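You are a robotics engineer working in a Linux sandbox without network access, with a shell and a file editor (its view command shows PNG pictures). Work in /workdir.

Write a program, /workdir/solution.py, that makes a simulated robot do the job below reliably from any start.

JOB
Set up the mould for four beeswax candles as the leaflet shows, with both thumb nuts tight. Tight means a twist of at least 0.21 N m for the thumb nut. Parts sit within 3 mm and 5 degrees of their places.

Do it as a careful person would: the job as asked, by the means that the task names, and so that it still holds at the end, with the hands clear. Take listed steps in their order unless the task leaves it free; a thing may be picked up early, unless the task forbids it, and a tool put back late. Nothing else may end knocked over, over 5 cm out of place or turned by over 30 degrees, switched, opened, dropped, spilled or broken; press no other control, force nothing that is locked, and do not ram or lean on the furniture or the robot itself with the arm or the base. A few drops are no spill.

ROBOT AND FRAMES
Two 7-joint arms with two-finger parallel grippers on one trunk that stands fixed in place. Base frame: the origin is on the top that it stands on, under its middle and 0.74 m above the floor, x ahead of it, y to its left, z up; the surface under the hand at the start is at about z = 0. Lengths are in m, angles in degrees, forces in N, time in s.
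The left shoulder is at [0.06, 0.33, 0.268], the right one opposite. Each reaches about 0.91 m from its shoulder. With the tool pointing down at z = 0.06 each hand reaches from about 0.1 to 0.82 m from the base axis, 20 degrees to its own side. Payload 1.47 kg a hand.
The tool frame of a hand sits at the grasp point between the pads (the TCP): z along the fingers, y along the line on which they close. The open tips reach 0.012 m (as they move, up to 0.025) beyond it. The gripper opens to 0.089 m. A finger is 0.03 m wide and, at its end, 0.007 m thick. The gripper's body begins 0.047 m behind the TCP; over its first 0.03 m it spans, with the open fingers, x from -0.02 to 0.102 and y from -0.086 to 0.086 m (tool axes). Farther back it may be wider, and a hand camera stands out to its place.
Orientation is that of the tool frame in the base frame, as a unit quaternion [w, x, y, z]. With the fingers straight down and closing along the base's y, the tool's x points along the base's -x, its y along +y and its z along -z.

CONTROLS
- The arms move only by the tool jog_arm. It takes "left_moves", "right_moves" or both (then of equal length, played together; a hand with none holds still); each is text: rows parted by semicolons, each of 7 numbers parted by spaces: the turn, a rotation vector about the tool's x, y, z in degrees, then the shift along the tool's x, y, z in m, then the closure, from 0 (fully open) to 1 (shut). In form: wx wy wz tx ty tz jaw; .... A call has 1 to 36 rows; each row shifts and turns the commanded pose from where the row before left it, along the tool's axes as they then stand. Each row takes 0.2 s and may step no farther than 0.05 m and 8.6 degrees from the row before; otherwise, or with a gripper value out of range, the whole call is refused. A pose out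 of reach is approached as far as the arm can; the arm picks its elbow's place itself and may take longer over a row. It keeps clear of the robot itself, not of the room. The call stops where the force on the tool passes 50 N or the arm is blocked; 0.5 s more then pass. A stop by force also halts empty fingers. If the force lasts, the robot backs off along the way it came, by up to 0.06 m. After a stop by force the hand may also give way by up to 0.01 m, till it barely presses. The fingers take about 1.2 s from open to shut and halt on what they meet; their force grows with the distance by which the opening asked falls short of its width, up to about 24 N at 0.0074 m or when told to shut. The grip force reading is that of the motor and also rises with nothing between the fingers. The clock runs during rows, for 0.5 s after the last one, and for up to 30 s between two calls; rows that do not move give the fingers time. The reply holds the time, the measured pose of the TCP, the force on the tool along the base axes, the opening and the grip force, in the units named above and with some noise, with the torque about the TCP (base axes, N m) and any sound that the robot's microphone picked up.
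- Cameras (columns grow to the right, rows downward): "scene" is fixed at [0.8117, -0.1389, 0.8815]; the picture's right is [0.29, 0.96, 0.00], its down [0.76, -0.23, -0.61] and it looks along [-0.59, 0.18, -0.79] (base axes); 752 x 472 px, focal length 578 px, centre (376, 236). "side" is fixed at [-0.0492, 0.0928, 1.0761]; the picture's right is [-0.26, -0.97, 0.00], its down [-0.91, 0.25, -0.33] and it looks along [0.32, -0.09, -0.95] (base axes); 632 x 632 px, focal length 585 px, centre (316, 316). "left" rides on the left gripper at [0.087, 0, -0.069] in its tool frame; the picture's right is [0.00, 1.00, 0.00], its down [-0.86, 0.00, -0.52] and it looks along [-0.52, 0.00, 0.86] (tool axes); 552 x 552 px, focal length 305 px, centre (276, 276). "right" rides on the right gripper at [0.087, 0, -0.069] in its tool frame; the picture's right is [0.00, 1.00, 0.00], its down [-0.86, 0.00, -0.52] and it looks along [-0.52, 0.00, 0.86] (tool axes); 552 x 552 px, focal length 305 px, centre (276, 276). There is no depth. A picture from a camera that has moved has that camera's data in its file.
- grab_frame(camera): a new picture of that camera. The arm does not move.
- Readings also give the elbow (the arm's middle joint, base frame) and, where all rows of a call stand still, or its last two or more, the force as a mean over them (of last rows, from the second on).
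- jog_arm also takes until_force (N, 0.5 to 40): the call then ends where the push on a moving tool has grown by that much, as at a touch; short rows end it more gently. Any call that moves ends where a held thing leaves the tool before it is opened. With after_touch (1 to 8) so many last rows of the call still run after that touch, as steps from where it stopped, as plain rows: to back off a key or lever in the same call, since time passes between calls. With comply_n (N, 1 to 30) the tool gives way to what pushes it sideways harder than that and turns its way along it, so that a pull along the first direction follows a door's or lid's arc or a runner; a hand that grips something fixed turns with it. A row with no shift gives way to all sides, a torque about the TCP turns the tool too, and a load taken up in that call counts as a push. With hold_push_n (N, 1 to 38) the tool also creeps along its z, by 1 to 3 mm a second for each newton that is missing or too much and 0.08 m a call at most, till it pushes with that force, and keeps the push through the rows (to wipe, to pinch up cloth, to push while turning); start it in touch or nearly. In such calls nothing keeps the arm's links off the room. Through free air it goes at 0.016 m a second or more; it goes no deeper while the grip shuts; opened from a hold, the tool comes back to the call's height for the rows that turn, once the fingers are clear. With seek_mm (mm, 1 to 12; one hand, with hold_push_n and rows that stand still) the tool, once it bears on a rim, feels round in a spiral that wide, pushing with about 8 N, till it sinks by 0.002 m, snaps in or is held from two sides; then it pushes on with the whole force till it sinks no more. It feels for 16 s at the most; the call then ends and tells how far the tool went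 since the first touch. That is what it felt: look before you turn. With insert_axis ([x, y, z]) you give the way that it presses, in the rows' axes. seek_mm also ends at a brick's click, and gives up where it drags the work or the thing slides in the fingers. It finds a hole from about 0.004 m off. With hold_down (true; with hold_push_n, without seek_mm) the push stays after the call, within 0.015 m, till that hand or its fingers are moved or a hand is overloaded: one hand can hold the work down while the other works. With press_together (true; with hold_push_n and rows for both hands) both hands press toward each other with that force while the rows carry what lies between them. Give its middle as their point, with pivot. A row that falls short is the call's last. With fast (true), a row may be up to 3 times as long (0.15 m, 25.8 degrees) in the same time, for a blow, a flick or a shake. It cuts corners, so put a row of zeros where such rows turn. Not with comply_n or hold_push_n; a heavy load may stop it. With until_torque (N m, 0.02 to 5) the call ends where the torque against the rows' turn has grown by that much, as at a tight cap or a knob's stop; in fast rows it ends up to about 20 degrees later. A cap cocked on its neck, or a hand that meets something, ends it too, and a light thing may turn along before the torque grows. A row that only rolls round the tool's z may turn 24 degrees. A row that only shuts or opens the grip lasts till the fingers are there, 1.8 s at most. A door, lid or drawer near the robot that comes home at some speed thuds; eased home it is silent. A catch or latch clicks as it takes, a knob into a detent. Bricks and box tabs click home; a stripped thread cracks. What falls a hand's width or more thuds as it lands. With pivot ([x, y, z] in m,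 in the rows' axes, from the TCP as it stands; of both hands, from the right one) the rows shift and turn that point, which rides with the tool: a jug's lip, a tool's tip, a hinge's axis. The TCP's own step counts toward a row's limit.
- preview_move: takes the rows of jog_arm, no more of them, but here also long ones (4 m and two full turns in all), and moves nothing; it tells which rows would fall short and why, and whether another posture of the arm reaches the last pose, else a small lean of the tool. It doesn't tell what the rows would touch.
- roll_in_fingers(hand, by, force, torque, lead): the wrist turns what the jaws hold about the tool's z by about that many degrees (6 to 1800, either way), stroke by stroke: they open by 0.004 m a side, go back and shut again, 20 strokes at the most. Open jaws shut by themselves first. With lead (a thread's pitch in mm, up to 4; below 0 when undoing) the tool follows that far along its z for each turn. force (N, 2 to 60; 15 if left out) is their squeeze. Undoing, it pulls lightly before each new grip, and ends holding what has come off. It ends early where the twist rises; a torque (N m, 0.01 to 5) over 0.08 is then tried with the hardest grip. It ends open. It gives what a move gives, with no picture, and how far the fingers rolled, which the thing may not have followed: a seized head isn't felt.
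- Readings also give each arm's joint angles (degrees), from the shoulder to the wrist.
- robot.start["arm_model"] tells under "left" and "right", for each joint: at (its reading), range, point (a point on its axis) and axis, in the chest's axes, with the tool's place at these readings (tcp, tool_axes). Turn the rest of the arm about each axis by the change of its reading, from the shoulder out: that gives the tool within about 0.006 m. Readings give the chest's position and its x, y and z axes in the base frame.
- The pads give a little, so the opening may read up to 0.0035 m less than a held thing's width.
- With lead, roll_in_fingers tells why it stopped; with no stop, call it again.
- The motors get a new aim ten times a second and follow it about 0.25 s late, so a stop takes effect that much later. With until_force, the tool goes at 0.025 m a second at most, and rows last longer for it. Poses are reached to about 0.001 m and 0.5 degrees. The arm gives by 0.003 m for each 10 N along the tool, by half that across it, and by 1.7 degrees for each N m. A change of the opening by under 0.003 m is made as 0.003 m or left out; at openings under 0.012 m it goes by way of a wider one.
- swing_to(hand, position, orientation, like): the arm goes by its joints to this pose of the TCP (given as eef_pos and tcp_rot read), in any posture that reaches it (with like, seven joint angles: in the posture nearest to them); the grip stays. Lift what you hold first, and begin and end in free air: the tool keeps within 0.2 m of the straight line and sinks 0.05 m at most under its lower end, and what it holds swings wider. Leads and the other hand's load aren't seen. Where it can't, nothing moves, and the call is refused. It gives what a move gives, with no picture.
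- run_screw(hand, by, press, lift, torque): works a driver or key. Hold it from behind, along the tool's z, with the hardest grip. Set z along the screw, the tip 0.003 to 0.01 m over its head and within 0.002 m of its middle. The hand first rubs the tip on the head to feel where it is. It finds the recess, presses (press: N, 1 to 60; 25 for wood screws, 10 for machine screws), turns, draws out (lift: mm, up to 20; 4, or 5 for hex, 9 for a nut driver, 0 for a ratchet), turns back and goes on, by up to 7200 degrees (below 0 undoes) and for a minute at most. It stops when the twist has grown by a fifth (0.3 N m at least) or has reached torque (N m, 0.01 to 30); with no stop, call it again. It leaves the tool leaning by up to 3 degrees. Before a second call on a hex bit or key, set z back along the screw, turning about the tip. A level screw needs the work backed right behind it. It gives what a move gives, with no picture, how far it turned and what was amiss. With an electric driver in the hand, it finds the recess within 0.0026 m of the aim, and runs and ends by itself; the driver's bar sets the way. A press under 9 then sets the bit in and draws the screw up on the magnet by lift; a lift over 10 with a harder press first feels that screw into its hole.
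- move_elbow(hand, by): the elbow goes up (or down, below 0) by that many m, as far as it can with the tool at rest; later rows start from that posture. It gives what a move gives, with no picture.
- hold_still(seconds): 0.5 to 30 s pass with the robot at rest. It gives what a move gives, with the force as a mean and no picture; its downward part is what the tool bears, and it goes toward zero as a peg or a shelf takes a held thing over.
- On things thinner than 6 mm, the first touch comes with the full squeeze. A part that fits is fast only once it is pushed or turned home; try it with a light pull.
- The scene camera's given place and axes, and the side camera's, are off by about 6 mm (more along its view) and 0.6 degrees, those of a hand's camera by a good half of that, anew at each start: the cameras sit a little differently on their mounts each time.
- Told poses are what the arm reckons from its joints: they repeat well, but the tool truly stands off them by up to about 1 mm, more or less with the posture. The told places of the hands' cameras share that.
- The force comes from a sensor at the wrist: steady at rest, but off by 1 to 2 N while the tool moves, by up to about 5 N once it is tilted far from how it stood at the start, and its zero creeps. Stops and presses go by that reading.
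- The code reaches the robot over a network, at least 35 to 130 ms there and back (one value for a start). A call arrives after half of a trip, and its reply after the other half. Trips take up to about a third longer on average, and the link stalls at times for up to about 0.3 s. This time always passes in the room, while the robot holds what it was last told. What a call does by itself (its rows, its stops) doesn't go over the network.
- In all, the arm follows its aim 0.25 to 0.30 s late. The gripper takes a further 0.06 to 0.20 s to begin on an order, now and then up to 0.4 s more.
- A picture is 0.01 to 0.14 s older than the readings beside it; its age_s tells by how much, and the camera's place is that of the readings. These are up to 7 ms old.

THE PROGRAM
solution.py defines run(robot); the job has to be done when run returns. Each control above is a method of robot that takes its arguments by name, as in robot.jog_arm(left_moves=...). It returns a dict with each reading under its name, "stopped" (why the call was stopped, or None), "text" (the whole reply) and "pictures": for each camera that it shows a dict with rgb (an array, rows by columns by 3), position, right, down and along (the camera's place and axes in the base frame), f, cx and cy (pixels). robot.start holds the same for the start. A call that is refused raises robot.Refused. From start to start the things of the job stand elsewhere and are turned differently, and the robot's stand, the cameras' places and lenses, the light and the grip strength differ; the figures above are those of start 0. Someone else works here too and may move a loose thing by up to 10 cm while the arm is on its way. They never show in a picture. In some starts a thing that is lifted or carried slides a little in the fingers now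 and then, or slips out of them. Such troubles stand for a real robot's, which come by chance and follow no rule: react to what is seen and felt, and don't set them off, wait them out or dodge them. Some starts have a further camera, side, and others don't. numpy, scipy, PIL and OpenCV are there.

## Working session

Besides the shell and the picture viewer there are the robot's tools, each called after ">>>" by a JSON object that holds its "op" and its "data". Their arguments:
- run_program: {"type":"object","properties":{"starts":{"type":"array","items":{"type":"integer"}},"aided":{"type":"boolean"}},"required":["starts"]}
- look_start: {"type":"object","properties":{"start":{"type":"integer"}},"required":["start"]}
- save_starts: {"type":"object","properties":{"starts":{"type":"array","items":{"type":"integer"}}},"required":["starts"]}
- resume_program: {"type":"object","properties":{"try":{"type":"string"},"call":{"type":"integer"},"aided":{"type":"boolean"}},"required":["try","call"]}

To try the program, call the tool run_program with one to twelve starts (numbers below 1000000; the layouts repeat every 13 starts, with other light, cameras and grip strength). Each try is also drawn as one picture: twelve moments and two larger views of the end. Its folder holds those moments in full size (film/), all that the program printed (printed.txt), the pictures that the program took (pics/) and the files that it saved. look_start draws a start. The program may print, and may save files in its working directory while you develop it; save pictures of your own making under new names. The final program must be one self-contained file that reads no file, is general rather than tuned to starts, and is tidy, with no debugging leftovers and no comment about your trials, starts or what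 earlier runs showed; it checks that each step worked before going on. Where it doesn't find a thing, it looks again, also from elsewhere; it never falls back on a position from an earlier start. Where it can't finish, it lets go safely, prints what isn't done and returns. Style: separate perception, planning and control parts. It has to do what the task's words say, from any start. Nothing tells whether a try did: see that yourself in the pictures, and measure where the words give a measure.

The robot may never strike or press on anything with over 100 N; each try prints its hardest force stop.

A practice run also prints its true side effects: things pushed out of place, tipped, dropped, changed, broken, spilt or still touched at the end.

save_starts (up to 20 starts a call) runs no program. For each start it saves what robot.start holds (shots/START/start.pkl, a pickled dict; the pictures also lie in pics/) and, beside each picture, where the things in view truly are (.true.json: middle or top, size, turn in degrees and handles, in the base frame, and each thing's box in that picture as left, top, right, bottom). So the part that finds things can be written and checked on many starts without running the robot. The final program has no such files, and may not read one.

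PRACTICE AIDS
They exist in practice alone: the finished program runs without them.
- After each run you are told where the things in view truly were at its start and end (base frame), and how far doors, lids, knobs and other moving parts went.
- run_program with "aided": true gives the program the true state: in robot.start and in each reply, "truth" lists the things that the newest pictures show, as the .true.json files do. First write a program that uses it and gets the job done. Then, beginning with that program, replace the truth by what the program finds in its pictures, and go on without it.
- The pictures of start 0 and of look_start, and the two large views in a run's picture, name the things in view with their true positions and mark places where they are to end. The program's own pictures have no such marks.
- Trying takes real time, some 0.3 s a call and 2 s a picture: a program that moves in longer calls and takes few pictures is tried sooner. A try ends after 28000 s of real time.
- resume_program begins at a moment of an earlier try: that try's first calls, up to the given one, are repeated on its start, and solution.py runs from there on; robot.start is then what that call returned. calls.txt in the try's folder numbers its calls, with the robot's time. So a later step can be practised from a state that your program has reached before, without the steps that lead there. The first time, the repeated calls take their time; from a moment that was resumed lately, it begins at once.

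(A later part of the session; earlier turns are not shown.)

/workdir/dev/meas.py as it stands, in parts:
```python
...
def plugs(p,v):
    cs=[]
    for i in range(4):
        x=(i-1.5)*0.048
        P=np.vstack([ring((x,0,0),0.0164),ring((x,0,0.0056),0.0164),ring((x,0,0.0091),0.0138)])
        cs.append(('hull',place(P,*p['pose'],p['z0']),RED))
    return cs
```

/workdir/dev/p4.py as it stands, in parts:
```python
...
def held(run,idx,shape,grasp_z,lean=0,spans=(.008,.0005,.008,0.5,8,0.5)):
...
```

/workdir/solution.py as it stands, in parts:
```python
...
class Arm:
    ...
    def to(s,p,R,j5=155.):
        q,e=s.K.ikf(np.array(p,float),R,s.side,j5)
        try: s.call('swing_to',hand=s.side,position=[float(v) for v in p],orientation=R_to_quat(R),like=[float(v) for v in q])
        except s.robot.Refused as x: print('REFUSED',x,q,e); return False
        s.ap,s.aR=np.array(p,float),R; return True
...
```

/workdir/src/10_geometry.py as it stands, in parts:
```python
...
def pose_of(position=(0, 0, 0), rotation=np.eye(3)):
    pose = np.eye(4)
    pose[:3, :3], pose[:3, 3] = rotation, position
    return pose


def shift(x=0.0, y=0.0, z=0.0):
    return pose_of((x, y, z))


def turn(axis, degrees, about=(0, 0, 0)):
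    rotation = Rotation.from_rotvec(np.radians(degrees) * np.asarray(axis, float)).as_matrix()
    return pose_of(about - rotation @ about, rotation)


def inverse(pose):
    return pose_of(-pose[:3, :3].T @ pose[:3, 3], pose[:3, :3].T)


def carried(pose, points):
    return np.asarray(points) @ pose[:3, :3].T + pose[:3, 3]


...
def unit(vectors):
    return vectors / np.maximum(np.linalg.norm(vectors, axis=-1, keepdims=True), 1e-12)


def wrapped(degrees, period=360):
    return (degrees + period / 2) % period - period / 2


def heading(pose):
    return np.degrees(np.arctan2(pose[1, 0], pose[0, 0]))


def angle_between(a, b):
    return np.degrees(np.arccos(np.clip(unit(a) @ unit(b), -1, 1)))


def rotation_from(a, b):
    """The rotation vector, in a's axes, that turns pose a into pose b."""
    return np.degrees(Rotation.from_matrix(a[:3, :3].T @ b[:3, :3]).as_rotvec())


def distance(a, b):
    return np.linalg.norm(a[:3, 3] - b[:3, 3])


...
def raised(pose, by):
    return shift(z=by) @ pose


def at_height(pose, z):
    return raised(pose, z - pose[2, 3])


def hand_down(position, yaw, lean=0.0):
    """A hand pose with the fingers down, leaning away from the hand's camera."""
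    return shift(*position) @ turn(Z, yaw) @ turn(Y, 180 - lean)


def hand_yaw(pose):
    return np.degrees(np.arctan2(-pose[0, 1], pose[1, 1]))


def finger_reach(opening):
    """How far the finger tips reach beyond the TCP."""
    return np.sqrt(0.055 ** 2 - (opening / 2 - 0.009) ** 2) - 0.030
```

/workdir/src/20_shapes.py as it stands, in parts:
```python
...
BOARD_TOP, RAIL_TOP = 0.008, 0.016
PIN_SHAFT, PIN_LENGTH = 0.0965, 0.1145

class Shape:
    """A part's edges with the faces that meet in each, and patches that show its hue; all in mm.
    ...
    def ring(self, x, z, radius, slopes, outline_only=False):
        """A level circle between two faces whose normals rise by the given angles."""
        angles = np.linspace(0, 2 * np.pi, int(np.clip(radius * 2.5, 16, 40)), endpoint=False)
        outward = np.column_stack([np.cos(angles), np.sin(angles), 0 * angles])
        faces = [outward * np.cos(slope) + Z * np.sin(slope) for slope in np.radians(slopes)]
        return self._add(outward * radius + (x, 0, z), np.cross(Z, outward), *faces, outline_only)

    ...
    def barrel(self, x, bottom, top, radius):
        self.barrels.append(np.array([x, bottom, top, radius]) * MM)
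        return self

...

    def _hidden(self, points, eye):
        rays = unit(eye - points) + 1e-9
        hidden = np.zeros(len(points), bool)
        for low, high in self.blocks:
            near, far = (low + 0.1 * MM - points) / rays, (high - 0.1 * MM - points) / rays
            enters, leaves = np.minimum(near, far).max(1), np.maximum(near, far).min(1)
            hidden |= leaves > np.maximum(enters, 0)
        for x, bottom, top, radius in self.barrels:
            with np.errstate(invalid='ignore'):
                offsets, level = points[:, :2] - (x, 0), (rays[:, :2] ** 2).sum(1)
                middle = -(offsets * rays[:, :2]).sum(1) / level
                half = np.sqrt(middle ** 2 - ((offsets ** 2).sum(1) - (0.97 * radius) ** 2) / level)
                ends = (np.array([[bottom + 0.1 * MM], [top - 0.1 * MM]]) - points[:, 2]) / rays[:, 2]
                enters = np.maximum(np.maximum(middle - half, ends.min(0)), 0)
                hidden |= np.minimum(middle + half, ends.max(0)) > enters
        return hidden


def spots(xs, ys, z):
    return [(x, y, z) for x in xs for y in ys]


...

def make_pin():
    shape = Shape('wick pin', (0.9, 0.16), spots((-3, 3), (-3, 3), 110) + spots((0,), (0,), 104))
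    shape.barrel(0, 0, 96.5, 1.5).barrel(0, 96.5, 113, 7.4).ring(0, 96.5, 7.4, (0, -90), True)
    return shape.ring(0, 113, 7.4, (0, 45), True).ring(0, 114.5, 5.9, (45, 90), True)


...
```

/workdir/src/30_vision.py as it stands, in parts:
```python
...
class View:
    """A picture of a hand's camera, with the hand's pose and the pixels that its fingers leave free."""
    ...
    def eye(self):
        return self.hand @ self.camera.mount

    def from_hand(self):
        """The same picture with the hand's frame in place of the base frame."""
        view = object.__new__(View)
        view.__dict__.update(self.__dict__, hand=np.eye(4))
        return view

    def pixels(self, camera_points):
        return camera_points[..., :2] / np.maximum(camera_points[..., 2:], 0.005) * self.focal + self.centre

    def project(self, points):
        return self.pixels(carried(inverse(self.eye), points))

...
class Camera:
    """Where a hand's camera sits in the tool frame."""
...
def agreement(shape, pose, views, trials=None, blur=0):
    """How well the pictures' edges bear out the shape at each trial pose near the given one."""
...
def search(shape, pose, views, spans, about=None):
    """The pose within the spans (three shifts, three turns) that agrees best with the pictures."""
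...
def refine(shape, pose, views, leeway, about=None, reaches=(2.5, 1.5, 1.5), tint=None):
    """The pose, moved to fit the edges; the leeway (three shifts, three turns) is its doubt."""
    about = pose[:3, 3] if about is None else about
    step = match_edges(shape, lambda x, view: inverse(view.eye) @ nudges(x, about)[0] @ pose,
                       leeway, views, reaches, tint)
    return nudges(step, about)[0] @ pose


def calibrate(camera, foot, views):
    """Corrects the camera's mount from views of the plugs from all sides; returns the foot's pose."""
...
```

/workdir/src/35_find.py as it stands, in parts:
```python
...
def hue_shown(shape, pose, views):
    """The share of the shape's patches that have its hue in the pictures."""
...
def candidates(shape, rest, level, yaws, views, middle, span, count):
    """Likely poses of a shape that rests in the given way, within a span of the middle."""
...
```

View /workdir/v/a.png

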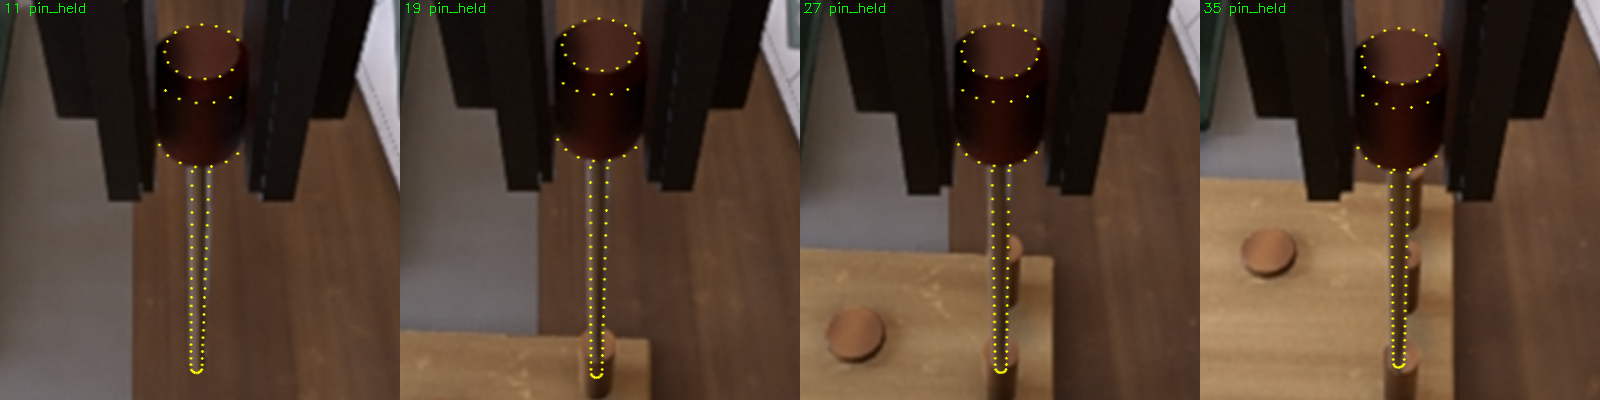

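```bash
cd /workdir; python3 - <<'E'
s=open('src/20_shapes.py').read()
a=s.index("def make_pin():"); 
s=s[:a]+'''def make_pin(shaft_from=0):
    shape = Shape('wick pin', (0.9, 0.16), spots((-3, 3), (-3, 3), 110) + spots((0,), (0,), 104))
    shape.barrel(0, shaft_from, 96.5, 1.5).barrel(0, 96.5, 111, 7.4).ring(0, 96.5, 7.4, (0, -90), True)
    return shape.ring(0, 111, 7.4, (0, 30)).ring(0, 114, 5.6, (30, 90))


def assembly(pieces):
    """One shape from (shape, x, z) triples."""
    whole = Shape('mould')
    for shape, x, z in pieces:
        whole.rows += [rows + np.r_[x, 0, z, [0] * 10] for rows in shape.rows]
        whole.barrels += [barrel + (x, z, z, 0) for barrel in shape.barrels]
        whole.blocks += [block + (x, 0, z) for block in shape.blocks]
    return whole


PLUGS, FOOT, TUBE, PAN, NUT, BAR, PIN = (
    make() for make in (make_plugs, make_foot, make_tube, make_pan, make_nut, make_bar, make_pin))
PIN_HEAD = make_pin(94)

'''
s=s.replace("PIN_SHAFT, PIN_LENGTH = 0.0965, 0.1145","PIN_SHAFT = 0.0965")
s=s.replace('''    def _hidden(self''','''    def corners(self):
        """Points that span the part."""
        return np.vstack([rows[:, :3] for rows in self.rows] + [[(x, 0, bottom)] for x, bottom, _, _ in self.barrels])

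    def gap(self, points):
        """How far the nearest of the points stays from the part; below 0 inside it."""
        beyond = [np.maximum(low - points, points - high) for low, high in self.blocks]
        beyond += [np.column_stack([np.hypot(points[:, 0] - x, points[:, 1]) - radius,
                                    np.maximum(bottom - points[:, 2], points[:, 2] - top)])
                   for x, bottom, top, radius in self.barrels]
        return min((np.linalg.norm(np.maximum(b, 0), axis=1) + np.minimum(b.max(1), 0)).min() for b in beyond)

    def _hidden(self''')
open('src/20_shapes.py','w').write(s)
s=open('src/30_vision.py').read()
s=s.replace('''    def pixels(self, camera_points):''','''    def without(self, shape, pose):
        """The same picture, leaving out what a shape at that pose hides."""
        hull = cv2.convexHull(np.rint(self.project(carried(pose, shape.corners()))).astype(np.int32))
        covered = cv2.dilate(cv2.fillConvexPoly(np.zeros_like(self.free), hull, 1), np.ones((7, 7)))
        return self._changed(free=self.free * (1 - covered), field=self.field * (1 - covered)[..., None])

    def _changed(self, **fields):
        view = object.__new__(View)
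        view.__dict__.update(self.__dict__, **fields)
        return view

    def pixels(self, camera_points):''').replace('''        view = object.__new__(View)
        view.__dict__.update(self.__dict__, hand=np.eye(4))
        return view
''','''        return self._changed(hand=np.eye(4))
''')
open('src/30_vision.py','w').write(s)
E
cat >> src/35_find.py <<'E'

class Rest:
    """One way in which a part can rest, and how it is recognised there."""

    def __init__(self, part, pose, level, yaws=(0,), looks=None, edges=0.6, hue=0.6):
        self.part, self.pose, self.level, self.yaws = part, pose, level, yaws
        self.looks, self.edges, self.hue = looks or part, edges, hue


class Thing:
    """A loose part that was seen."""

    def __init__(self, rest, pose, views, span):
        turns = 0 if len(rest.yaws) == 1 else 1.5
        pose = search(rest.looks, pose, views, [span, span, 0, 0, 0, turns])
        self.pose = refine(rest.looks, pose, views, [0.002, 0.002, 0, 0, 0, turns])
        self.rest, self.part = rest, rest.part
        self.edges, self.hue = agreement(rest.looks, self.pose, views), hue_shown(rest.looks, self.pose, views)

    @property
    def certain(self):
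        return self.edges > self.rest.edges and self.hue > self.rest.hue


RESTS = (Rest(TUBE, shift(z=BOARD_TOP), 0.088),
         Rest(PIN, shift(z=BOARD_TOP), 0.120, looks=PIN_HEAD, edges=0.25, hue=0.5),
         Rest(PAN, shift(z=RAIL_TOP), 0.020, np.arange(0, 180, 1.5), edges=0.7),
         Rest(BAR, shift(z=RAIL_TOP), 0.026, np.arange(0, 180, 1.0), edges=0.85),
         Rest(NUT, shift(z=BOARD_TOP), 0.022))


def find_things(parts, views, middle, span):
    """The loose parts of the given kinds within a span of the middle."""
    found = []
    for rest in RESTS:
        if rest.part in parts:
            count = 6 if len(rest.yaws) == 1 else 1
            found += [Thing(rest, pose, views, 0.002)
                      for pose in candidates(rest.looks, rest.pose, rest.level, rest.yaws, views, middle, span, count)]
    return [thing for thing in found if thing.certain]


def find_foot(views, middle, span):
    """The bare foot, with its x axis towards the robot's right, or None."""
    for pose in candidates(PLUGS, np.eye(4), 0.022, np.arange(-180, 0, 2), views, middle, span, 3):
        if min(hue_shown(PLUGS, pose, views), hue_shown(FOOT, pose, views)) > 0.4:
            return pose
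    return None

E
cat > src/40_plan.py <<'E'

# ======================================================================================
# Planning: postures, grasps and hand poses
# ======================================================================================
MIRROR = {'left': 1, 'right': -1}
SHOULDER = np.array([0.06, 0.33])
# With the wrist flipped over, a hand pointing down reaches close to its own arm's base.
FLIP_PATH = ((0, -25, 0, 120, 0, 85, -90), (-30, -12, 35, 110, 50, 35, -80), (-65, 8, 80, 102, 100, -15, -70),
             (-100, 22, 120, 108, 135, -60, -60), (-110, 31, 128, 117, 155, -84, -58))
SWING_RADIUS = 0.215
CLEAR_HEIGHT = 0.165


class Kinematics:
    """The arm's joints, as the robot describes them."""

    def __init__(self, start, side):
        model = start['arm_model'][side]
        self.mirror = MIRROR[side]
        self.at, self.axes = np.array(model['at']), unit(np.array(model['axis']))
        self.points = np.array(model['point']) + start['chest position']
        self.tool = pose_of(np.array(model['tcp']) + start['chest position'], np.array(model['tool_axes']).T)
        self.shoulder = SHOULDER * (1, self.mirror)

    def forward(self, joints):
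        """The hand's pose, and each joint's point and axis."""
        pose, points, axes = np.eye(4), [], []
        for point, axis, change in zip(self.points, self.axes, joints - self.at):
            points.append(carried(pose, point))
            axes.append(pose[:3, :3] @ axis)
            pose = pose @ turn(axis, change, point)
        return pose @ self.tool, np.array(points), np.array(axes)

    def posture(self, hand):
        """Joint angles with the wrist flipped that reach the pose."""
        bearing = self.mirror * self.bearing(hand)
        roll = wrapped(self.mirror * hand_yaw(hand) - bearing + 20)
        joints, free = np.array([-60 - bearing, 18, 70, 135, 155, -45, roll]), [0, 1, 2, 3, 5, 6]
        for _ in range(60):
            pose, points, axes = self.forward(joints)
            miss = np.r_[hand[:3, 3] - pose[:3, 3], 0.3 * pose[:3, :3] @ np.radians(rotation_from(pose, hand))]
            if np.linalg.norm(miss) < 1e-5:
                break
            slopes = np.vstack([np.cross(axes, pose[:3, 3] - points).T, 0.3 * axes.T])[:, free]
            step = np.degrees(np.linalg.solve(slopes.T @ slopes + 1e-5 * np.eye(6), slopes.T @ miss))
            joints[free] += step * min(1, 12 / np.abs(step).max())
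        joints[6] = wrapped(joints[6])
        return joints

    def bearing(self, pose):
        return np.degrees(np.arctan2(*(pose[:2, 3] - self.shoulder)[::-1]))

    def radius(self, pose):
        return np.linalg.norm(pose[:2, 3] - self.shoulder)

    def has_room(self, hand):
        """Whether the wrist stays far enough from the arm's own base."""
        return self.radius(hand @ shift(z=-0.21)) > (0.175 if hand[2, 3] < 0.085 else 0.147)

    def swing_point(self, hand):
        """The pose, moved outwards to where the arm can swing to and from."""
        outwards = unit(hand[:2, 3] - self.shoulder) * max(0, SWING_RADIUS - self.radius(hand))
        return shift(*outwards) @ hand


def hand_points(opening):
    """Points on the fingers and under the gripper's body, in the tool frame."""
    inner, tip = opening / 2, finger_reach(opening)
    profile = [(0, 0), (0.007, 0), (0.007, 0.008), (0.013, 0.009), (0, 0.012), (0.014, 0.02), (0, 0.024),
               (0.021, 0.034), (0, 0.04), (0.027, 0.048), (0.036, 0.06)]
    fingers = [(x, side * (inner + out), tip - back)
               for x in np.linspace(-0.015, 0.015, 7) for side in (-1, 1) for out, back in profile]
    body = [(x, y, -0.047) for x in np.linspace(-0.02, 0.102, 11) for y in np.linspace(-0.086, 0.086, 15)]
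    return np.array(fingers + body)


class Grip:
    """How a kind of part is taken: its width, the opening for it, and the finger tips' height on it."""

    def __init__(self, width, opening, tips, leans=(0,)):
        self.width, self.opening, self.tips, self.leans = width, opening, tips, leans


GRIPS = {TUBE: Grip(0.040, 0.060, 0.058, (0, 4, 8)), PAN: Grip(0.054, 0.074, 0.0005, (0, 6, 12)),
         NUT: Grip(0.027, 0.044, 0.0045, (0, 5, 8, 11, 14)), BAR: Grip(0.018, 0.036, -0.0005, (0, 6, 12)),
         PIN: Grip(0.015, 0.032, 0.098, (0, 4, 8))}


def clearance(hand, opening, obstacles):
    """The gap that the hand keeps to the obstacles on its way down to this pose."""
    points = carried(hand, hand_points(opening))
    points = np.vstack([points + rise * Z for rise in (0, 0.015, 0.03, 0.05)])
    return min([1.0] + [shape.gap(carried(inverse(pose), points)) for shape, pose in obstacles])


def plan_grasps(thing, kinematics, obstacles):
    """Hand poses that take the thing from above, best first."""
    grip, place = GRIPS[thing.part], thing.pose
    outwards = kinematics.bearing(place) + 180
    if thing.part in (PAN, BAR):
        yaws, liked = [heading(place), heading(place) + 180], -90 * kinematics.mirror
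    else:
        liked = -90 * kinematics.mirror if thing.part is PIN else outwards
        yaws = liked + np.arange(0, 360, 15)
    options = []
    for yaw in yaws:
        for lean in grip.leans:
            hand = hand_down(carried(place, grip.tips * Z), yaw, lean) @ shift(z=-finger_reach(grip.width))
            inwards = kinematics.radius(hand @ shift(x=0.1)) < 0.15
            if kinematics.has_room(hand) and not inwards:
                gap = clearance(hand, grip.opening, obstacles)
                cost = abs(wrapped(yaw - liked)) / 90 + lean / 8 + max(0, 0.006 - gap) / 0.001
                options += [(cost, hand)] * int(gap > 0.001)
    return [hand for _, hand in sorted(options, key=lambda option: option[0])]


def plan_seating(part, held, seat, yaw):
    """The hand pose, at about that yaw, that puts a part held in this way at its seat."""
    level = hand_down((0, 0, 0), yaw)
    axis = (level @ held)[:3, 2]
    hand = turn(unit(np.cross(axis, Z)), angle_between(axis, Z)) @ level
    if part in (PAN, BAR):
        hand = turn(Z, wrapped(heading(seat) - heading(hand @ held), 180)) @ hand
    return shift(*(seat[:3, 3] - (hand @ held)[:3, 3])) @ hand

E
cat > src/50_control.py <<'E'

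# ======================================================================================
# Control: one arm
# ======================================================================================
FULL_OPENING = 0.089
ROWS_PER_CALL = 36


class Setback(Exception):
    """A step did not work as it should; it may be tried again."""


class Slipped(Setback):
    """The held part has left the fingers."""


class Arm:
    """Moves one arm. Rows are steps from the commanded pose, which is kept as the aim."""

    def __init__(self, robot, side):
        self.robot, self.side, self.mirror = robot, side, MIRROR[side]
        self.reply = robot.start
        self.kinematics, self.camera = Kinematics(robot.start, side), Camera()
        self.aim, self.jaw = self.pose, 0.0
        self.part = self.held = None

    def _reading(self, name):
        return np.array(self.reply[f'{self.side}_{name}'], float)

    @property
    def pose(self):
        return pose_of(self._reading('eef_pos'), Rotation.from_quat(np.roll(self._reading('tcp_rot'), -1)).as_matrix())

    @property
    def opening(self):
        return float(self._reading('grip_width'))

    @property
    def twist(self):
        """The torque that resists a clockwise turn, seen from above."""
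        return self._reading('ft_torque')[2]

    def look(self):
        picture = self.robot.grab_frame(camera=self.side)['pictures'][self.side]
        keep(self, picture)  #DEV
        return View(picture, self._reading('eef_pos'), self.opening, self.camera)

    def _call(self, control, **arguments):
        """Runs a control. Returns whether it ended early in a way that its arguments asked for."""
        try:
            self.reply = getattr(self.robot, control)(**arguments)
        except self.robot.Refused as refusal:
            raise Setback(f'the {self.side} arm refused a move: {refusal}') from None
        stopped = self.reply['stopped']
        heard(self, control, arguments)  #DEV
        if stopped:
            self.aim = self.pose
        if self.part and self.opening < GRIPS[self.part].width - 0.006:
            self.aim, name, self.part = self.pose, self.part.name, None
            raise Slipped(f'the {name} slipped out of the fingers')
        if stopped and 'asked' not in stopped and 'seek_mm' not in arguments:
            raise Setback(f'the {self.side} arm was stopped: {stopped}')
        return bool(stopped)

    def _text(self, rows):
        return {f'{self.side}_moves': '; '.join(' '.join(f'{value:.6f}' for value in row) for row in rows)}

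    def _rows(self, poses, step, swivel):
        rows, start = [], self.aim
        for goal in poses:
            rotation = rotation_from(start, goal)
            count = int(max(distance(start, goal) / step, np.linalg.norm(rotation) / swivel, 1) + 0.999)
            stride = (goal[:3, 3] - start[:3, 3]) / count
            for k in range(count):
                axes = start[:3, :3] @ Rotation.from_rotvec(np.radians(rotation) * k / count).as_matrix()
                rows.append([*rotation / count, *stride @ axes, self.jaw])
            start = goal
        return rows

    def jog(self, rows, **options):
        return self._call('jog_arm', **self._text(rows), **options)

    def move(self, *poses, step=0.04, settle=False, **options):
        """Goes straight through the poses. Returns whether an asked-for touch ended the move."""
        rows = self._rows(poses, step, 8) + [[0] * 6 + [self.jaw]] * (2 if settle else 0)
        for first in range(0, len(rows), ROWS_PER_CALL):
            if self.jog(rows[first:first + ROWS_PER_CALL], **options):
                return True
        self.aim = poses[-1]
        miss = distance(self.pose, self.aim)
        if miss > 0.0007:
            trace('miss', ((self.pose - self.aim)[:3, 3] / MM).round(1))  #DEV
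            self.aim = pose_of(self.pose[:3, 3], self.aim[:3, :3])
        if miss > 0.006:
            self.aim = self.pose
            raise Setback(f'the {self.side} arm fell short of a pose')
        return False

    def feel(self, pose, force, step=0.004):
        """Goes slowly towards the pose. Returns whether something was touched."""
        rotation = self.aim[:3, :3]
        touched = self.move(pose, step=step, until_force=force)
        if touched and np.linalg.norm(rotation_from(pose_of(rotation=rotation), pose)) < 0.5:
            self.aim = pose_of(self.aim[:3, 3], rotation)
        return touched

    def can_reach(self, *poses):
        reply = self.robot.preview_move(**self._text(self._rows(poses, 1.0, 180)))
        return 'fall short' not in reply['text']

    def swing(self, pose, joints=None):
        joints = self.kinematics.posture(pose) if joints is None else joints
        orientation = np.roll(Rotation.from_matrix(pose[:3, :3]).as_quat(), 1)
        self._call('swing_to', hand=self.side, position=pose[:3, 3].tolist(),
                   orientation=orientation.tolist(), like=[float(angle) for angle in joints])
        self.aim = pose

    def flip_wrist(self):
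        for joints in FLIP_PATH:
            self.swing(self.kinematics.forward(joints)[0], joints)

    def above_all(self, hand):
        """The pose, raised till the fingers and what they hold clear all the work."""
        points = hand_points(self.opening)
        if self.part:
            points = np.vstack([points, carried(self.held, self.part.corners())])
        return raised(hand, max(0, CLEAR_HEIGHT - carried(hand, points)[:, 2].min()))

    def rise(self, straight=0.03):
        """Goes straight up a little, then on to where the arm can swing freely."""
        top = self.kinematics.swing_point(self.above_all(self.aim))
        if distance(top, self.aim) > 0.002:
            self.move(raised(self.aim, min(straight, top[2, 3] - self.aim[2, 3])), top)

    def travel(self, hand):
        """Goes over the top of all the work to the pose."""
        self.rise()
        top = self.kinematics.swing_point(self.above_all(hand))
        self.swing(top)
        if distance(top, hand) > 1e-4:
            self.move(hand, settle=True)

    def open_to(self, opening):
        self.part, self.jaw = None, 1 - opening / FULL_OPENING
        self.jog([[0] * 6 + [self.jaw]])

    def shut(self):
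        self.jaw = 1.0
        self.jog([[0] * 6 + [self.jaw]])

    def roll(self, degrees, step=22.5, **options):
        """Turns the hand about its own axis, clockwise seen from above. Returns whether a torque ended it."""
        count = int(abs(degrees) / step + 0.999)
        goal = self.aim @ turn(Z, degrees)
        resisted = self.jog([[0, 0, degrees / count, 0, 0, 0, self.jaw]] * count, **options)
        self.aim = pose_of(goal[:3, 3], self.aim[:3, :3]) if resisted else goal
        return resisted

    def seek_hole(self, force, radius):
        """Presses down and feels round till the held part sinks in."""
        self.jog([[0] * 6 + [self.jaw]] * 3, hold_push_n=force, seek_mm=radius / MM,
                 insert_axis=(-self.aim[2, :3]).tolist())
        self.aim = pose_of(self.pose[:3, 3], self.aim[:3, :3])

E
grep -n "seek" dev/t1[3-8].py | cut -c1-250; grep -h -i "seek\|sank" runs/01[4-8]_start0/calls.txt | cut -c1-400 | head -3
```

```text
dev/t15.py:26:    if L.p[2]>0.145: L.jog([[0]*6+[1]]*3,hold_push_n=6,seek_mm=3); L.show('seek')
```

```bash
cd /workdir; python3 - <<'E'
s=open('src/50_control.py').read()
a=s.index("    def feel("); b=s.index("    def can_reach")
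s=s[:a]+'''    def feel(self, pose, force, step=0.004):
        """Goes slowly towards the pose. Returns whether something was touched."""
        return self.move(pose, step=step, until_force=force)

'''+s[b:]
s=s.replace('''        if miss > 0.0007:
            trace('miss', ((self.pose - self.aim)[:3, 3] / MM).round(1))  #DEV
            self.aim = pose_of(self.pose[:3, 3], self.aim[:3, :3])
        if miss > 0.006:
            self.aim = self.pose
''','''        if miss > 0.0008 or np.linalg.norm(rotation_from(self.pose, self.aim)) > 0.5:
            trace('miss', ((self.pose - self.aim)[:3, 3] / MM).round(1), rotation_from(self.pose, self.aim).round(1))  #DEV
            self.aim = self.pose
        if miss > 0.006:
''')
s=s.replace("        self.aim = pose_of(goal[:3, 3], self.aim[:3, :3]) if resisted else goal\n","        self.aim = self.pose if resisted else goal\n")
s=s.replace("""tolist())
        self.aim = pose_of(self.pose[:3, 3], self.aim[:3, :3])""","""tolist())
        self.aim = self.pose""")
open('src/50_control.py','w').write(s)
E
cat >> src/35_find.py <<'E'

def pad_middle(part):
    return (finger_reach(GRIPS[part].width) - 0.006) * Z


def between_pads(part, held):
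    """The pose that shutting the flat pads gives a part: square to them and midway between them."""
    axis = held[:3, 2] if part not in (PAN, BAR) else None
    rotation = held[:3, :3]
    if axis is not None:
        rotation = np.column_stack([np.cross(Y, axis), Y, axis])
    side = Y * np.sign(rotation[1, 1])
    up = unit(rotation[:, 2] * (1, 0, 1))
    about = carried(inverse(held), pad_middle(part)) * (1, 0, 1)
    pose = pose_of(rotation=np.column_stack([np.cross(side, up), side, up]))
    return shift(*(carried(held, about) * (1, 0, 1) - carried(pose, about))) @ pose


def find_in_hand(part, held, views):
    """The held part's pose in the tool frame, and how well the pictures bear it out."""
    views, about = [view.from_hand() for view in views], pad_middle(part)
    if part is PIN:
        spans, leeway = [0.001, 0, 0.008, 1, 0, 0], [0.0003, 0.0002, 0.002, 0.5, 0, 0]
    else:
        spans, leeway = [0.012, 0, 0.012, 0, 15, 0], [0.002, 0.0005, 0.002, 0.5, 2, 0.5]
    kept, slid = (refine(part, pose, views, leeway, about) for pose in (held, search(part, held, views, spans, about)))
    return max([(agreement(part, kept, views) + 0.05, kept), (agreement(part, slid, views), slid)],
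               key=lambda option: option[0])[::-1]

E
cat > src/60_job.py <<'E'

# ======================================================================================
# The job
# ======================================================================================
# Hand yaw, height, and offsets along the tool's x and y, of the views that calibrate a camera.
FOOT_VIEWS = ((-90, 0.22, 0, 0), (-20, 0.26, 0, 0.04), (50, 0.19, 0.02, -0.02), (-135, 0.19, -0.03, 0),
              (180, 0.2, 0.04, 0.03))
TIGHT_TWIST = 0.26
TRIES = 5


class Place:
    """Where a part belongs on the foot, and the height at which it first meets what guides it there."""

    def __init__(self, part, x, z, entry):
        self.part, self.x, self.z, self.entry = part, x, z, entry


class Job:
    def __init__(self, robot):
        self.arms = {side: Arm(robot, side) for side in MIRROR}
        self.foot, self.loose, self.built = {}, {side: [] for side in MIRROR}, []

    # ---- looking ----

    def prepare(self):
        for side in ('right', 'left'):
            self.arms[side].flip_wrist()
        for side in ('right', 'left'):
            self.sight_foot(self.arms[side])
            self.survey(self.arms[side])
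            self.park(self.arms[side])

    def park(self, arm):
        arm.travel(hand_down((0.3, 0.38 * arm.mirror, 0.3), -90 * arm.mirror))

    def sight_foot(self, arm):
        """Finds the bare foot and calibrates the hand's camera on its plugs."""
        for x, y, yaw in ((0.24, 0, -90), (0.26, 0, 180), (0.33, 0.05, -135)):
            arm.travel(hand_down((x, y * arm.mirror, 0.26), yaw * arm.mirror))
            foot = find_foot([arm.look()], (0.27, 0), (0.2, 0.22))
            if foot is None:
                continue
            views = []
            for yaw, height, ahead, aside in FOOT_VIEWS:
                arm.travel(hand_down((*foot[:2, 3], height), yaw * arm.mirror) @ shift(ahead, aside * arm.mirror))
                views.append(arm.look())
            foot = calibrate(arm.camera, foot, views)
            trace('foot', arm.side, foot, [round(agreement(PLUGS, foot, [view]), 2) for view in views])  #DEV
            if min(agreement(PLUGS, foot, [view]) for view in views) > 0.6:
                self.foot[arm.side] = foot
                return
            arm.camera.mount = CAMERA_MOUNT
        raise Setback('the mould foot was not found')

    def survey(self, arm):
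        """Notes the loose parts on the arm's side."""
        arm.rise()
        arm.open_to(FULL_OPENING)
        views = []
        for yaw in (180, -90):
            arm.travel(hand_down((0.29, 0.28 * arm.mirror, 0.3), yaw * arm.mirror))
            views.append(arm.look())
        things = find_things(GRIPS, views, (0.28, 0.28 * arm.mirror), (0.2, 0.24))
        self.loose[arm.side] = things
        trace('survey', *[f'{t.part.name[-4:]}{(t.pose[:2, 3] / MM).round().astype(int)}' for t in things])  #DEV

    def mould_shape(self):
        return assembly([(FOOT, 0, 0), (PLUGS, 0, 0)] + [(place.part, place.x, place.z) for place in self.built])

    def check_mould(self, arm, view):
        """Makes sure that the mould stands where it is believed to."""
        shape, foot = self.mould_shape(), self.foot[arm.side]
        seen = refine(shape, search(shape, foot, [view], [0.003, 0.003, 0, 0, 0, 1.5]), [view], [0.001, 0.001, 0, 0, 0, 0.5])
        trace('mould', inverse(foot) @ seen, round(agreement(shape, seen, [view]), 2), round(agreement(FOOT, seen, [view]), 2))  #DEV
        self.foot[arm.side] = seen

    def check_hold(self, arm, views):
        before = arm.held  #DEV
        arm.held, quality = find_in_hand(arm.part, arm.held, views)
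        trace('hold', inverse(before) @ arm.held, round(quality, 2))  #DEV

    # ---- taking a part ----

    def obstacles(self, arm, thing):
        others = [(other.part, other.pose) for other in self.loose[arm.side] if other is not thing]
        return others + [(self.mould_shape(), self.foot[arm.side])]

    def choose(self, part):
        """An arm and a loose part of this kind, the farthest from the arm's base first."""
        for again in (False, True):
            for arm in sorted(self.arms.values(), key=lambda arm: (arm.side == 'left') != (part in (PAN, BAR, NUT))):
                if again:
                    self.use(arm)
                    self.survey(arm)
                things = [thing for thing in self.loose[arm.side] if thing.part is part]
                if things:
                    return arm, max(things, key=lambda thing: arm.kinematics.radius(thing.pose))
        raise Setback(f'no loose {part.name} was found')

    def use(self, arm):
        """Moves the other arm out of this one's way."""
        other = self.arms['left' if arm.side == 'right' else 'right']
        if other.aim[1, 3] * other.mirror < 0.27:
            self.park(other)

    def take(self, part):
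        """Picks up a loose part of this kind; returns the arm that holds it."""
        arm, thing = self.choose(part)
        self.use(arm)
        obstacles, grip = self.obstacles(arm, thing), GRIPS[part]
        self.loose[arm.side].remove(thing)
        grasps = plan_grasps(thing, arm.kinematics, obstacles)
        if not grasps:
            raise Setback(f'there is no room to take the {part.name}')
        grasp, views = grasps[0], []
        arm.rise()
        arm.open_to(grip.opening)
        if part is PIN:
            arm.travel(raised(grasp, 0.045) @ turn(Z, 90 * arm.mirror))
            views.append(arm.look())
        arm.travel(raised(grasp, 0.04))
        for rise in (0.04, 0):
            views.append(arm.look())
            seen = Thing(thing.rest, thing.pose, views, 0.006)
            trace('see', part.name, inverse(thing.pose) @ seen.pose, round(seen.edges, 2), round(seen.hue, 2))  #DEV
            if not Thing(thing.rest, seen.pose, views[-1:], 0.0005).edges > thing.rest.edges:
                self.loose[arm.side] = []
                raise Setback(f'the {part.name} is no longer where it was')
            grasp, thing = seen.pose @ inverse(thing.pose) @ grasp, seen
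            if rise:
                arm.move(raised(grasp, 0.03))
                if arm.feel(grasp, 6, 0.005):
                    self.loose[arm.side] = []
                    raise Setback(f'the fingers met something above the {part.name}')
        pose = thing.pose
        if part is PIN:
            pose = refine(make_pin(46), pose, views, [0.002, 0.002, 0, 1.5, 1.5, 0], carried(pose, 0.105 * Z))
            trace('pin', inverse(thing.pose) @ pose)  #DEV
        arm.shut()
        trace('took', part.name, arm.side, arm.pose, round(arm.opening / MM, 1), arm._reading('grip_force'))  #DEV
        if abs(arm.opening - grip.width) > 0.004:
            arm.open_to(grip.opening)
            self.loose[arm.side] = []
            raise Setback(f'the fingers missed the {part.name}')
        arm.part, arm.held = part, between_pads(part, inverse(views[-1].hand) @ pose)
        arm.rise()
        return arm

    # ---- seating a part ----

    def seat_pose(self, arm, place):
        return self.foot[arm.side] @ shift(place.x, 0, place.z)

    def seat(self, arm, place):
        """Brings the held part to its place and lets go of it there."""
        part, drop = place.part, place.entry - place.z
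        yaw = heading(self.foot[arm.side]) + (-90 if part is NUT else 0 if arm.side == 'left' else 180)

        def goal(offset=(0, 0)):
            return plan_seating(part, arm.held, self.seat_pose(arm, place) @ shift(*offset), yaw)

        arm.travel(shift(0 if part is NUT else 0.075) @ raised(arm.above_all(goal()), 0.005))
        view = arm.look()
        self.check_hold(arm, [view])
        self.check_mould(arm, view.without(part, view.hand @ arm.held))
        arm.travel(raised(goal(), drop + 0.012))
        for offset in PECKS[part]:
            self.check_hold(arm, [arm.look()])
            hand = goal(np.array(offset) * MM)
            arm.move(raised(hand, drop + 0.004), step=0.01)
            blocked = arm.feel(raised(hand, drop - 0.006), ENTRY_FORCE[part], 0.002)
            trace('entry', blocked, inverse(hand) @ arm.pose)  #DEV
            if blocked and part is NUT:
                arm.seek_hole(6, 0.003)
                hand = at_height(arm.aim, hand[2, 3])
                blocked = arm.aim[2, 3] > hand[2, 3] + drop - 0.004
                trace('seek', blocked, inverse(goal()) @ arm.pose)  #DEV
            if not blocked:
                if part in (PAN, BAR):
                    self.check_hold(arm, [arm.look()])
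                touched = arm.feel(raised(hand, -0.003), SEAT_FORCE[part], 0.005)
                short = (arm.pose @ arm.held)[2, 3] - place.z
                trace('down', touched, round(short / MM, 1), arm._reading('contact_force'))  #DEV
                if short < (0.012 if part is NUT else 0.002):
                    break
            arm.move(at_height(arm.aim, hand[2, 3] + drop + 0.008), settle=True)
        else:
            raise Setback(f'the {part.name} did not go in')
        arm.open_to(GRIPS[part].width + (0.008 if part is NUT else 0.014))
        arm.move(raised(arm.aim, 0.06), settle=True)
        view, seat = arm.look(), self.seat_pose(arm, place)
        looks = PIN_HEAD if part is PIN else part
        seen = refine(looks, seat, [view], [0.001, 0.001, 0.002, 0, 0, 0.5])
        trace('seated', part.name, inverse(seat) @ seen, round(agreement(looks, seen, [view]), 2))  #DEV
        self.built.append(place)

    def install(self, place):
        for _ in range(TRIES):
            try:
                return self.seat(self.take(place.part), place)
            except Setback as setback:
                print(setback)
                raise  #DEV
        raise Setback(f'the {place.part.name} could not be fitted')

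    # ---- the thumb nuts ----

    def over_stud(self, arm, stud, tips, opening):
        """The hand's pose on a stud's axis, closing along the foot, with its finger tips at that height."""
        foot = self.foot[arm.side]
        return hand_down(carried(foot, (stud, 0, tips + finger_reach(opening))), heading(foot) + 90)

    def touch_down(self, arm, stud, opening, highest, lowest):
        """The height at which fingers that far apart meet something beside the stud."""
        arm.move(self.over_stud(arm, stud, STUD_TOP, opening), step=0.02)
        arm.open_to(opening)
        arm.move(self.over_stud(arm, stud, highest + 0.003, opening), step=0.01)
        if not arm.feel(self.over_stud(arm, stud, lowest - 0.003, opening), 2, 0.002):
            raise Setback('nothing was felt beside a stud')
        height = arm.pose[2, 3] - finger_reach(arm.opening)
        arm.move(self.over_stud(arm, stud, max(height + 0.008, 0.121), opening), step=0.01)
        return height

    def stroke(self, arm, stud, degrees, step, twist):
        """Grips the nut and turns it clockwise. Returns the turn made if it resisted with that twist."""
        start = self.over_stud(arm, stud, self.wall[stud] + 0.0026, 0.027)
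        arm.move(start, step=0.01)
        arm.shut()
        width = arm.opening  #DEV
        if abs(arm.opening - GRIPS[NUT].width) > 0.004:
            arm.open_to(0.034)
            raise Setback('the fingers missed a thumb nut')
        resisted = arm.roll(degrees, step, until_torque=twist)
        turned = wrapped(hand_yaw(start) - hand_yaw(arm.aim) - 90) + 90
        if resisted or step < 10: trace('stroke', round(width / MM, 1), resisted, round(turned), arm.twist, arm._reading('contact_force'))  #DEV
        arm.open_to(0.034)
        arm.move(raised(start, 0.01) @ turn(Z, turned))
        arm.roll(-turned)
        return turned if resisted else None

    def run_down(self, stud):
        """Screws the nut down till it is just short of the pan."""
        arm = self.arms['left']
        self.use(arm)
        arm.travel(self.over_stud(arm, stud, STUD_TOP + 0.01, 0.034))
        self.wall[stud] = self.touch_down(arm, stud, 0.033, END_WALL_TOP, END_WALL_TOP)
        top = STUD_TOP
        for _ in range(6):
            top = self.touch_down(arm, stud, 0.016, min(top, 0.123), 0.114)
            degrees = (top - self.wall[stud] - 0.0066) / NUT_PITCH * 360
            trace('nut', round(self.wall[stud] / MM, 2), round(top / MM, 2), round(degrees))  #DEV
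            if degrees < 60:
                return
            arm.open_to(0.034)
            strokes = int(min(degrees, 1440) / 180 + 0.999)
            for _ in range(strokes):
                if self.stroke(arm, stud, min(degrees, 1440) / strokes, 22.5, 0.15) is not None:
                    break
        raise Setback('a thumb nut does not run down its thread')

    def tighten(self):
        """Turns the nuts by turns till neither gives to the twist that counts as tight."""
        arm, firm = self.arms['left'], 0
        for count in range(12):
            stud = STUDS[(count + 1) % 2]
            arm.travel(self.over_stud(arm, stud, 0.125, 0.034))
            arm.open_to(0.034)
            turned = self.stroke(arm, stud, 140, 4, TIGHT_TWIST)
            firm = firm + 1 if turned is not None and turned < 50 else 0
            if firm == 2:
                return
        raise Setback('the thumb nuts did not get tight')

    def build(self):
        self.prepare()
        self.wall = {}
        for x in CELLS:
            self.install(Place(TUBE, x, FOOT_TOP, 0.025))
        self.install(Place(PAN, 0, TUBE_TOP, STUD_TOP))
        for stud in STUDS:
            self.install(Place(NUT, stud, 0.1078, STUD_TOP))
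            self.run_down(stud)
            self.built[-1].z = PAN_TOP + 0.0003
        self.tighten()
        self.install(Place(BAR, 0, PAN_TOP + 0.0143, STUD_TOP))
        for x in CELLS:
            self.install(Place(PIN, x, 0.1243 - PIN_SHAFT, 0.1243))
        for arm in self.arms.values():
            self.park(arm)


ENTRY_FORCE = {TUBE: 5, PAN: 2, NUT: 3, BAR: 2, PIN: 1}
SEAT_FORCE = {TUBE: 5, PAN: 4, NUT: 3, BAR: 3, PIN: 2}
RING = [(0, 0), (0, 0), (1, 0), (-1, 0), (0, 1), (0, -1)]
PECKS = {TUBE: RING, PAN: RING, BAR: RING, NUT: RING[:3],
         PIN: [(0, 0), (1.6, 0), (-1.6, 0), (3.2, 0), (-3.2, 0), (0, 1.3), (0, -1.3)]}


def run(robot):
    job = Job(robot)
    try:
        job.build()
    except Setback as setback:
        print('Not done:', setback)
        trace('FAILED', setback); job.arms['left'].look(); job.arms['right'].look()  #DEV
E
cat > dev/shim.py <<'E'

import pickle as _pk
_LOG=[]; _T=[]; _NOW=[0]; _N=[0]
np.set_printoptions(precision=2,suppress=True,linewidth=200)
def keep(arm,picture):
    _LOG.append(dict(tag=f't{_NOW[0]:.0f}',side=arm.side,pic=picture,mount=arm.camera.mount,held=arm.held,part=arm.part and arm.part.name,read={k:v for k,v in arm.reply.items() if k not in('pictures','arm_model')}))
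def _f(a):
    if isinstance(a,np.ndarray) and a.shape==(4,4):
        return '<'+' '.join(f'{v:.1f}' for v in a[:3,3]*1000)+'|'+' '.join(f'{v:.1f}' for v in rotation_from(np.eye(4),a))+'>'
    if isinstance(a,list): return '['+' '.join(map(_f,a))+']'
    if isinstance(a,(float,np.floating)): return f'{a:.4g}'
    return str(a)
def trace(*a): _T.append(f't{_NOW[0]:.0f} p{len(_LOG)-1} '+' '.join(map(_f,a)))
def heard(arm,control,arguments):
    r=arm.reply; _NOW[0]=r['t']; s=r['stopped']
    if s and 'asked' not in s: trace('STOP',arm.side,arm.pose,s[:200])
    if 'out of reach' in r['text']: trace('REACH',arm.side,arm.pose)
    for k,v in r.items():
        if 'sound' in k or 'heard' in k: trace('SOUND',k,v)
_run=run
def run(robot):
    try: _run(robot)
    except Exception:
        import traceback; trace('CRASH',traceback.format_exc()); print('CRASH',traceback.format_exc()[-300:])
    finally:
        open('trace.txt','w').write('\n'.join(_T)+'\n'); _pk.dump(_LOG,open('log.pkl','wb')); print('end t',_NOW[0])
E
cat > dev/build.sh <<'E'
#!/bin/bash
# build.sh [final | extra files]
cd /workdir
if [ "$1" = final ]; then cat src/*.py | grep -v '#DEV' | sed -e :a -e '/^\n*$/{$d;N;ba' -e '}' > solution.py
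else cat src/*.py "$@" dev/shim.py > solution.py; fi
python3 -c "import solution" && echo built $(wc -l < solution.py)
E
chmod +x dev/build.sh; dev/build.sh; grep -h -o '"[a-z_ ]*sound[a-z_ ]*"' -r runs/01*/calls.txt | head -2; head -c 600 runs/021_start0/calls.txt
```

```text
built 1229
1 3.5 s swing_to
2 7.5 s swing_to
3 7.6 s preview_move
4 7.7 s preview_move
5 7.7 s preview_move
6 7.8 s preview_move
7 7.9 s preview_move
8 8.0 s preview_move
9 8.1 s preview_move
10 8.2 s preview_move
11 8.3 s preview_move
12 8.3 s preview_move
13 8.4 s preview_move
14 8.5 s preview_move
15 8.6 s preview_move
16 8.7 s preview_move
17 8.7 s preview_move
18 8.8 s preview_move
19 8.9 s preview_move
20 9.0 s preview_move
21 9.1 s preview_move
22 9.2 s preview_move
23 9.2 s preview_move
24 9.3 s preview_move
25 9.4 s preview_move
26 9.5 s preview_move
27 9.6 s preview_move
28 9.7 s preview_move
2
```

>>> {"op": "run_program", "data": {"starts": [1]}}

```text
start 1: the program ran to its end; ended at 181 s after 121 calls; force stops 0; side effects: none; picture: runs/023_start1/film.png
truly, at the start (base frame, m): mould foot middle [0.228, 0.031, 0.063], turned -93.0 degrees; mould tube middle [0.21, -0.184, 0.048], turned -95.0 degrees; wick pin middle [0.361, -0.172, 0.065], turned -95.0 degrees; mould tube middle [0.202, -0.284, 0.048], turned -95.0 degrees; wick pin middle [0.357, -0.222, 0.065], turned -95.0 degrees; mould tube middle [0.289, -0.191, 0.048], turned -95.0 degrees; wick pin middle [0.352, -0.271, 0.065], turned -95.0 degrees; mould tube middle [0.281, -0.29, 0.048], turned -95.0 degrees; wick pin middle [0.349, -0.321, 0.065], turned -95.0 degrees; pouring pan middle [0.338, 0.341, 0.025], turned -83.0 degrees; wick bar middle [0.267, 0.331, 0.021], turned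 -83.0 degrees; thumb nut middle [0.201, 0.373, 0.015], turned -83.0 degrees; thumb nut middle [0.214, 0.274, 0.015], turned -83.0 degrees; mould leaflet middle [0.579, 0.012, 0.133], turned -82.0 degrees; mould tube board middle [0.27, -0.239, 0.027], turned -95.0 degrees; mould pan board middle [0.279, 0.333, 0.008], turned -83.0 degrees
truly, at the end (base frame, m): mould foot middle [0.228, 0.031, 0.063], turned -93.0 degrees; mould tube middle [0.226, 0.007, 0.056], turned 128.0 degrees; wick pin middle [0.361, -0.172, 0.065], turned -95.0 degrees; mould tube middle [0.313, -0.038, 0.02], turned 175.0 degrees; wick pin middle [0.357, -0.222, 0.065], turned -95.0 degrees; mould tube middle [0.232, 0.103, 0.056], turned 141.0 degrees; wick pin middle [0.352, -0.271, 0.065], turned -95.0 degrees; mould tube middle [0.23, 0.055, 0.056], turned 162.0 degrees; wick pin middle [0.348, -0.321, 0.065], turned -95.0 degrees; pouring pan middle [0.338, 0.341, 0.025], turned -83.0 degrees; wick bar middle [0.267, 0.331, 0.021], turned -83.0 degrees; thumb nut middle [0.201, 0.373, 0.015], turned -83.0 degrees; thumb nut middle [0.214, 0.274, 0.015], turned -83.0 degrees; mould tube board middle [0.27, -0.239, 0.027], turned -95.0 degrees; mould pan board middle [0.279, 0.333, 0.008], turned -83.0 degrees; mould leaflet middle [0.579, 0.012, 0.133], turned -82.0 degrees
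the tube slipped out of the fingers
Not done: the tube slipped out of the fingers
end t 181.1
```

```bash
cd /workdir; cut -c1-260 runs/023_start1/trace.txt; tail -5 runs/023_start1/calls.txt; ls runs/023_start1/film
```

```text
t34 p5 foot right <227.7 30.9 0.0|-0.0 -0.0 -93.4> [1.19 1.18 1.21 1.2 1.19]
t41 p7 survey tube[ 202 -284] tube[ 281 -290] tube[ 290 -191] tube[ 210 -184]  pin[ 351 -271]  pin[ 348 -322]  pin[ 356 -222]  pin[ 360 -172]
t68 p13 foot left <227.5 31.7 -0.0|-0.0 -0.0 -93.1> [1.19 1.2 1.19 1.18 1.15]
t74 p15 survey  pan[337 342]  bar[266 332]  nut[200 374]  nut[213 275]
t89 p16 see tube <-0.6 0.4 0.0|0.0 0.0 0.0> 1.15 1
t92 p17 see tube <0.0 -0.1 0.0|0.0 0.0 0.0> 1.13 1
t94 p17 took tube right <288.8 -190.8 89.8|173.3 48.6 -0.4> 39.6 26.6
t99 p18 hold <-0.2 -0.1 -0.5|0.0 -0.0 -0.0> 1.2
t99 p18 mould <-0.3 -0.3 0.0|0.0 0.0 -0.0> 1.01 0.72
t102 p19 hold <-0.1 0.0 -0.1|0.0 0.2 -0.0> 1.19
t105 p19 entry False <0.1 -0.3 -2.8|-0.0 0.2 -0.1>
t106 p19 down True -0.2 [ 0.3 -0.6  0.7]
t109 p20 seated tube <-0.1 0.1 -0.0|0.0 0.0 0.0> 1.13
t110 p20 miss [-0.1 -0.9 -0.2] [-0.2  0.2  0. ]
t116 p21 see tube <-0.5 0.1 0.0|0.0 0.0 0.0> 1.15 1
t119 p22 see tube <0.0 -0.2 0.0|0.0 0.0 0.0> 1.14 1
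t122 p22 took tube right <280.9 -290.5 90.2|-179.0 -16.2 0.2> 38.4 27.5
t127 p23 hold <-0.1 0.2 -0.2|0.3 -0.0 -0.0> 1.21
t127 p23 mould <0.1 0.4 0.0|0.0 0.0 -0.1> 0.94 0.63
t130 p24 hold <-0.1 -0.0 -0.0|-0.0 0.1 -0.0> 1.29
t131 p24 miss [-0.1  0.3 -0.9] [ 0.1  0.1 -0. ]
t132 p24 miss [-0.3 -0.2  0.9] [ 0.1  0.1 -0. ]
t132 p24 entry False <0.2 0.3 -3.9|-0.1 -0.1 0.0>
t134 p24 down True -0.2 [-0.7 -0.3  0.4]
t136 p24 miss [ 0.4 -0.9  0.3] [0. 0. 0.]
t136 p25 seated tube <0.3 0.7 0.2|0.0 0.0 -0.0> 1.21
t144 p26 see tube <-0.8 -0.4 0.0|0.0 0.0 0.0> 1.14 1
t147 p27 see tube <0.1 0.2 0.0|0.0 0.0 0.0> 1.11 1
t149 p27 took tube right <209.3 -185.0 90.0|-166.7 -67.4 0.2> 39.3 26.8
t154 p28 hold <-0.0 0.2 -0.2|0.3 -0.0 0.0> 1.22
t154 p28 mould <-0.0 0.2 0.0|0.0 0.0 -0.2> 0.89 0.64
t157 p28 miss [-0.9 -0.2 -0.2] [ 0.1  0.1 -0.1]
t157 p29 hold <-0.1 -0.1 0.1|-0.0 0.1 -0.0> 1.21
t158 p29 miss [ 1.2 -0.1 -0.3] [-0.1 -0.  -0.1]
t160 p29 entry False <0.0 0.1 -3.2|0.1 0.0 0.1>
t161 p29 down True -0.1 [ 0.5 -0.7  0.7]
t164 p30 seated tube <-0.1 0.2 0.3|0.0 0.0 0.0> 1.22
t172 p31 see tube <-0.5 -0.3 0.0|0.0 0.0 0.0> 1.14 1
t175 p32 see tube <-0.1 0.1 0.0|0.0 0.0 0.0> 1.07 1
t176 p32 took tube right <201.2 -284.0 89.9|177.6 28.4 0.2> 39.6 27.4
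t181 p32 STOP right <303.6 -110.3 246.3|155.4 -90.2 0.4> stopped (right hand): the held thing left the tool; the commanded pose is now the measured one
t181 p32 SOUND heard thud
t181 p32 FAILED the tube slipped out of the fingers
117 176.5 s jog_arm
118 178.4 s jog_arm
119 181.1 s swing_to
120 181.2 s grab_frame
121 181.3 s grab_frame
00_0s.png
01_11s.png
02_32s.png
03_51s.png
04_66s.png
05_83s.png
06_99s.png
07_111s.png
08_127s.png
09_142s.png
10_170s.png
11_181s.png
```

```bash
cd /workdir; sed -i 's/if miss > 0.0008 or np.linalg.norm(rotation_from(self.pose, self.aim)) > 0.5:/if miss > 0.0013 or np.linalg.norm(rotation_from(self.pose, self.aim)) > 0.7:/' src/50_control.py; dev/build.sh
```

```text
built 1229
```

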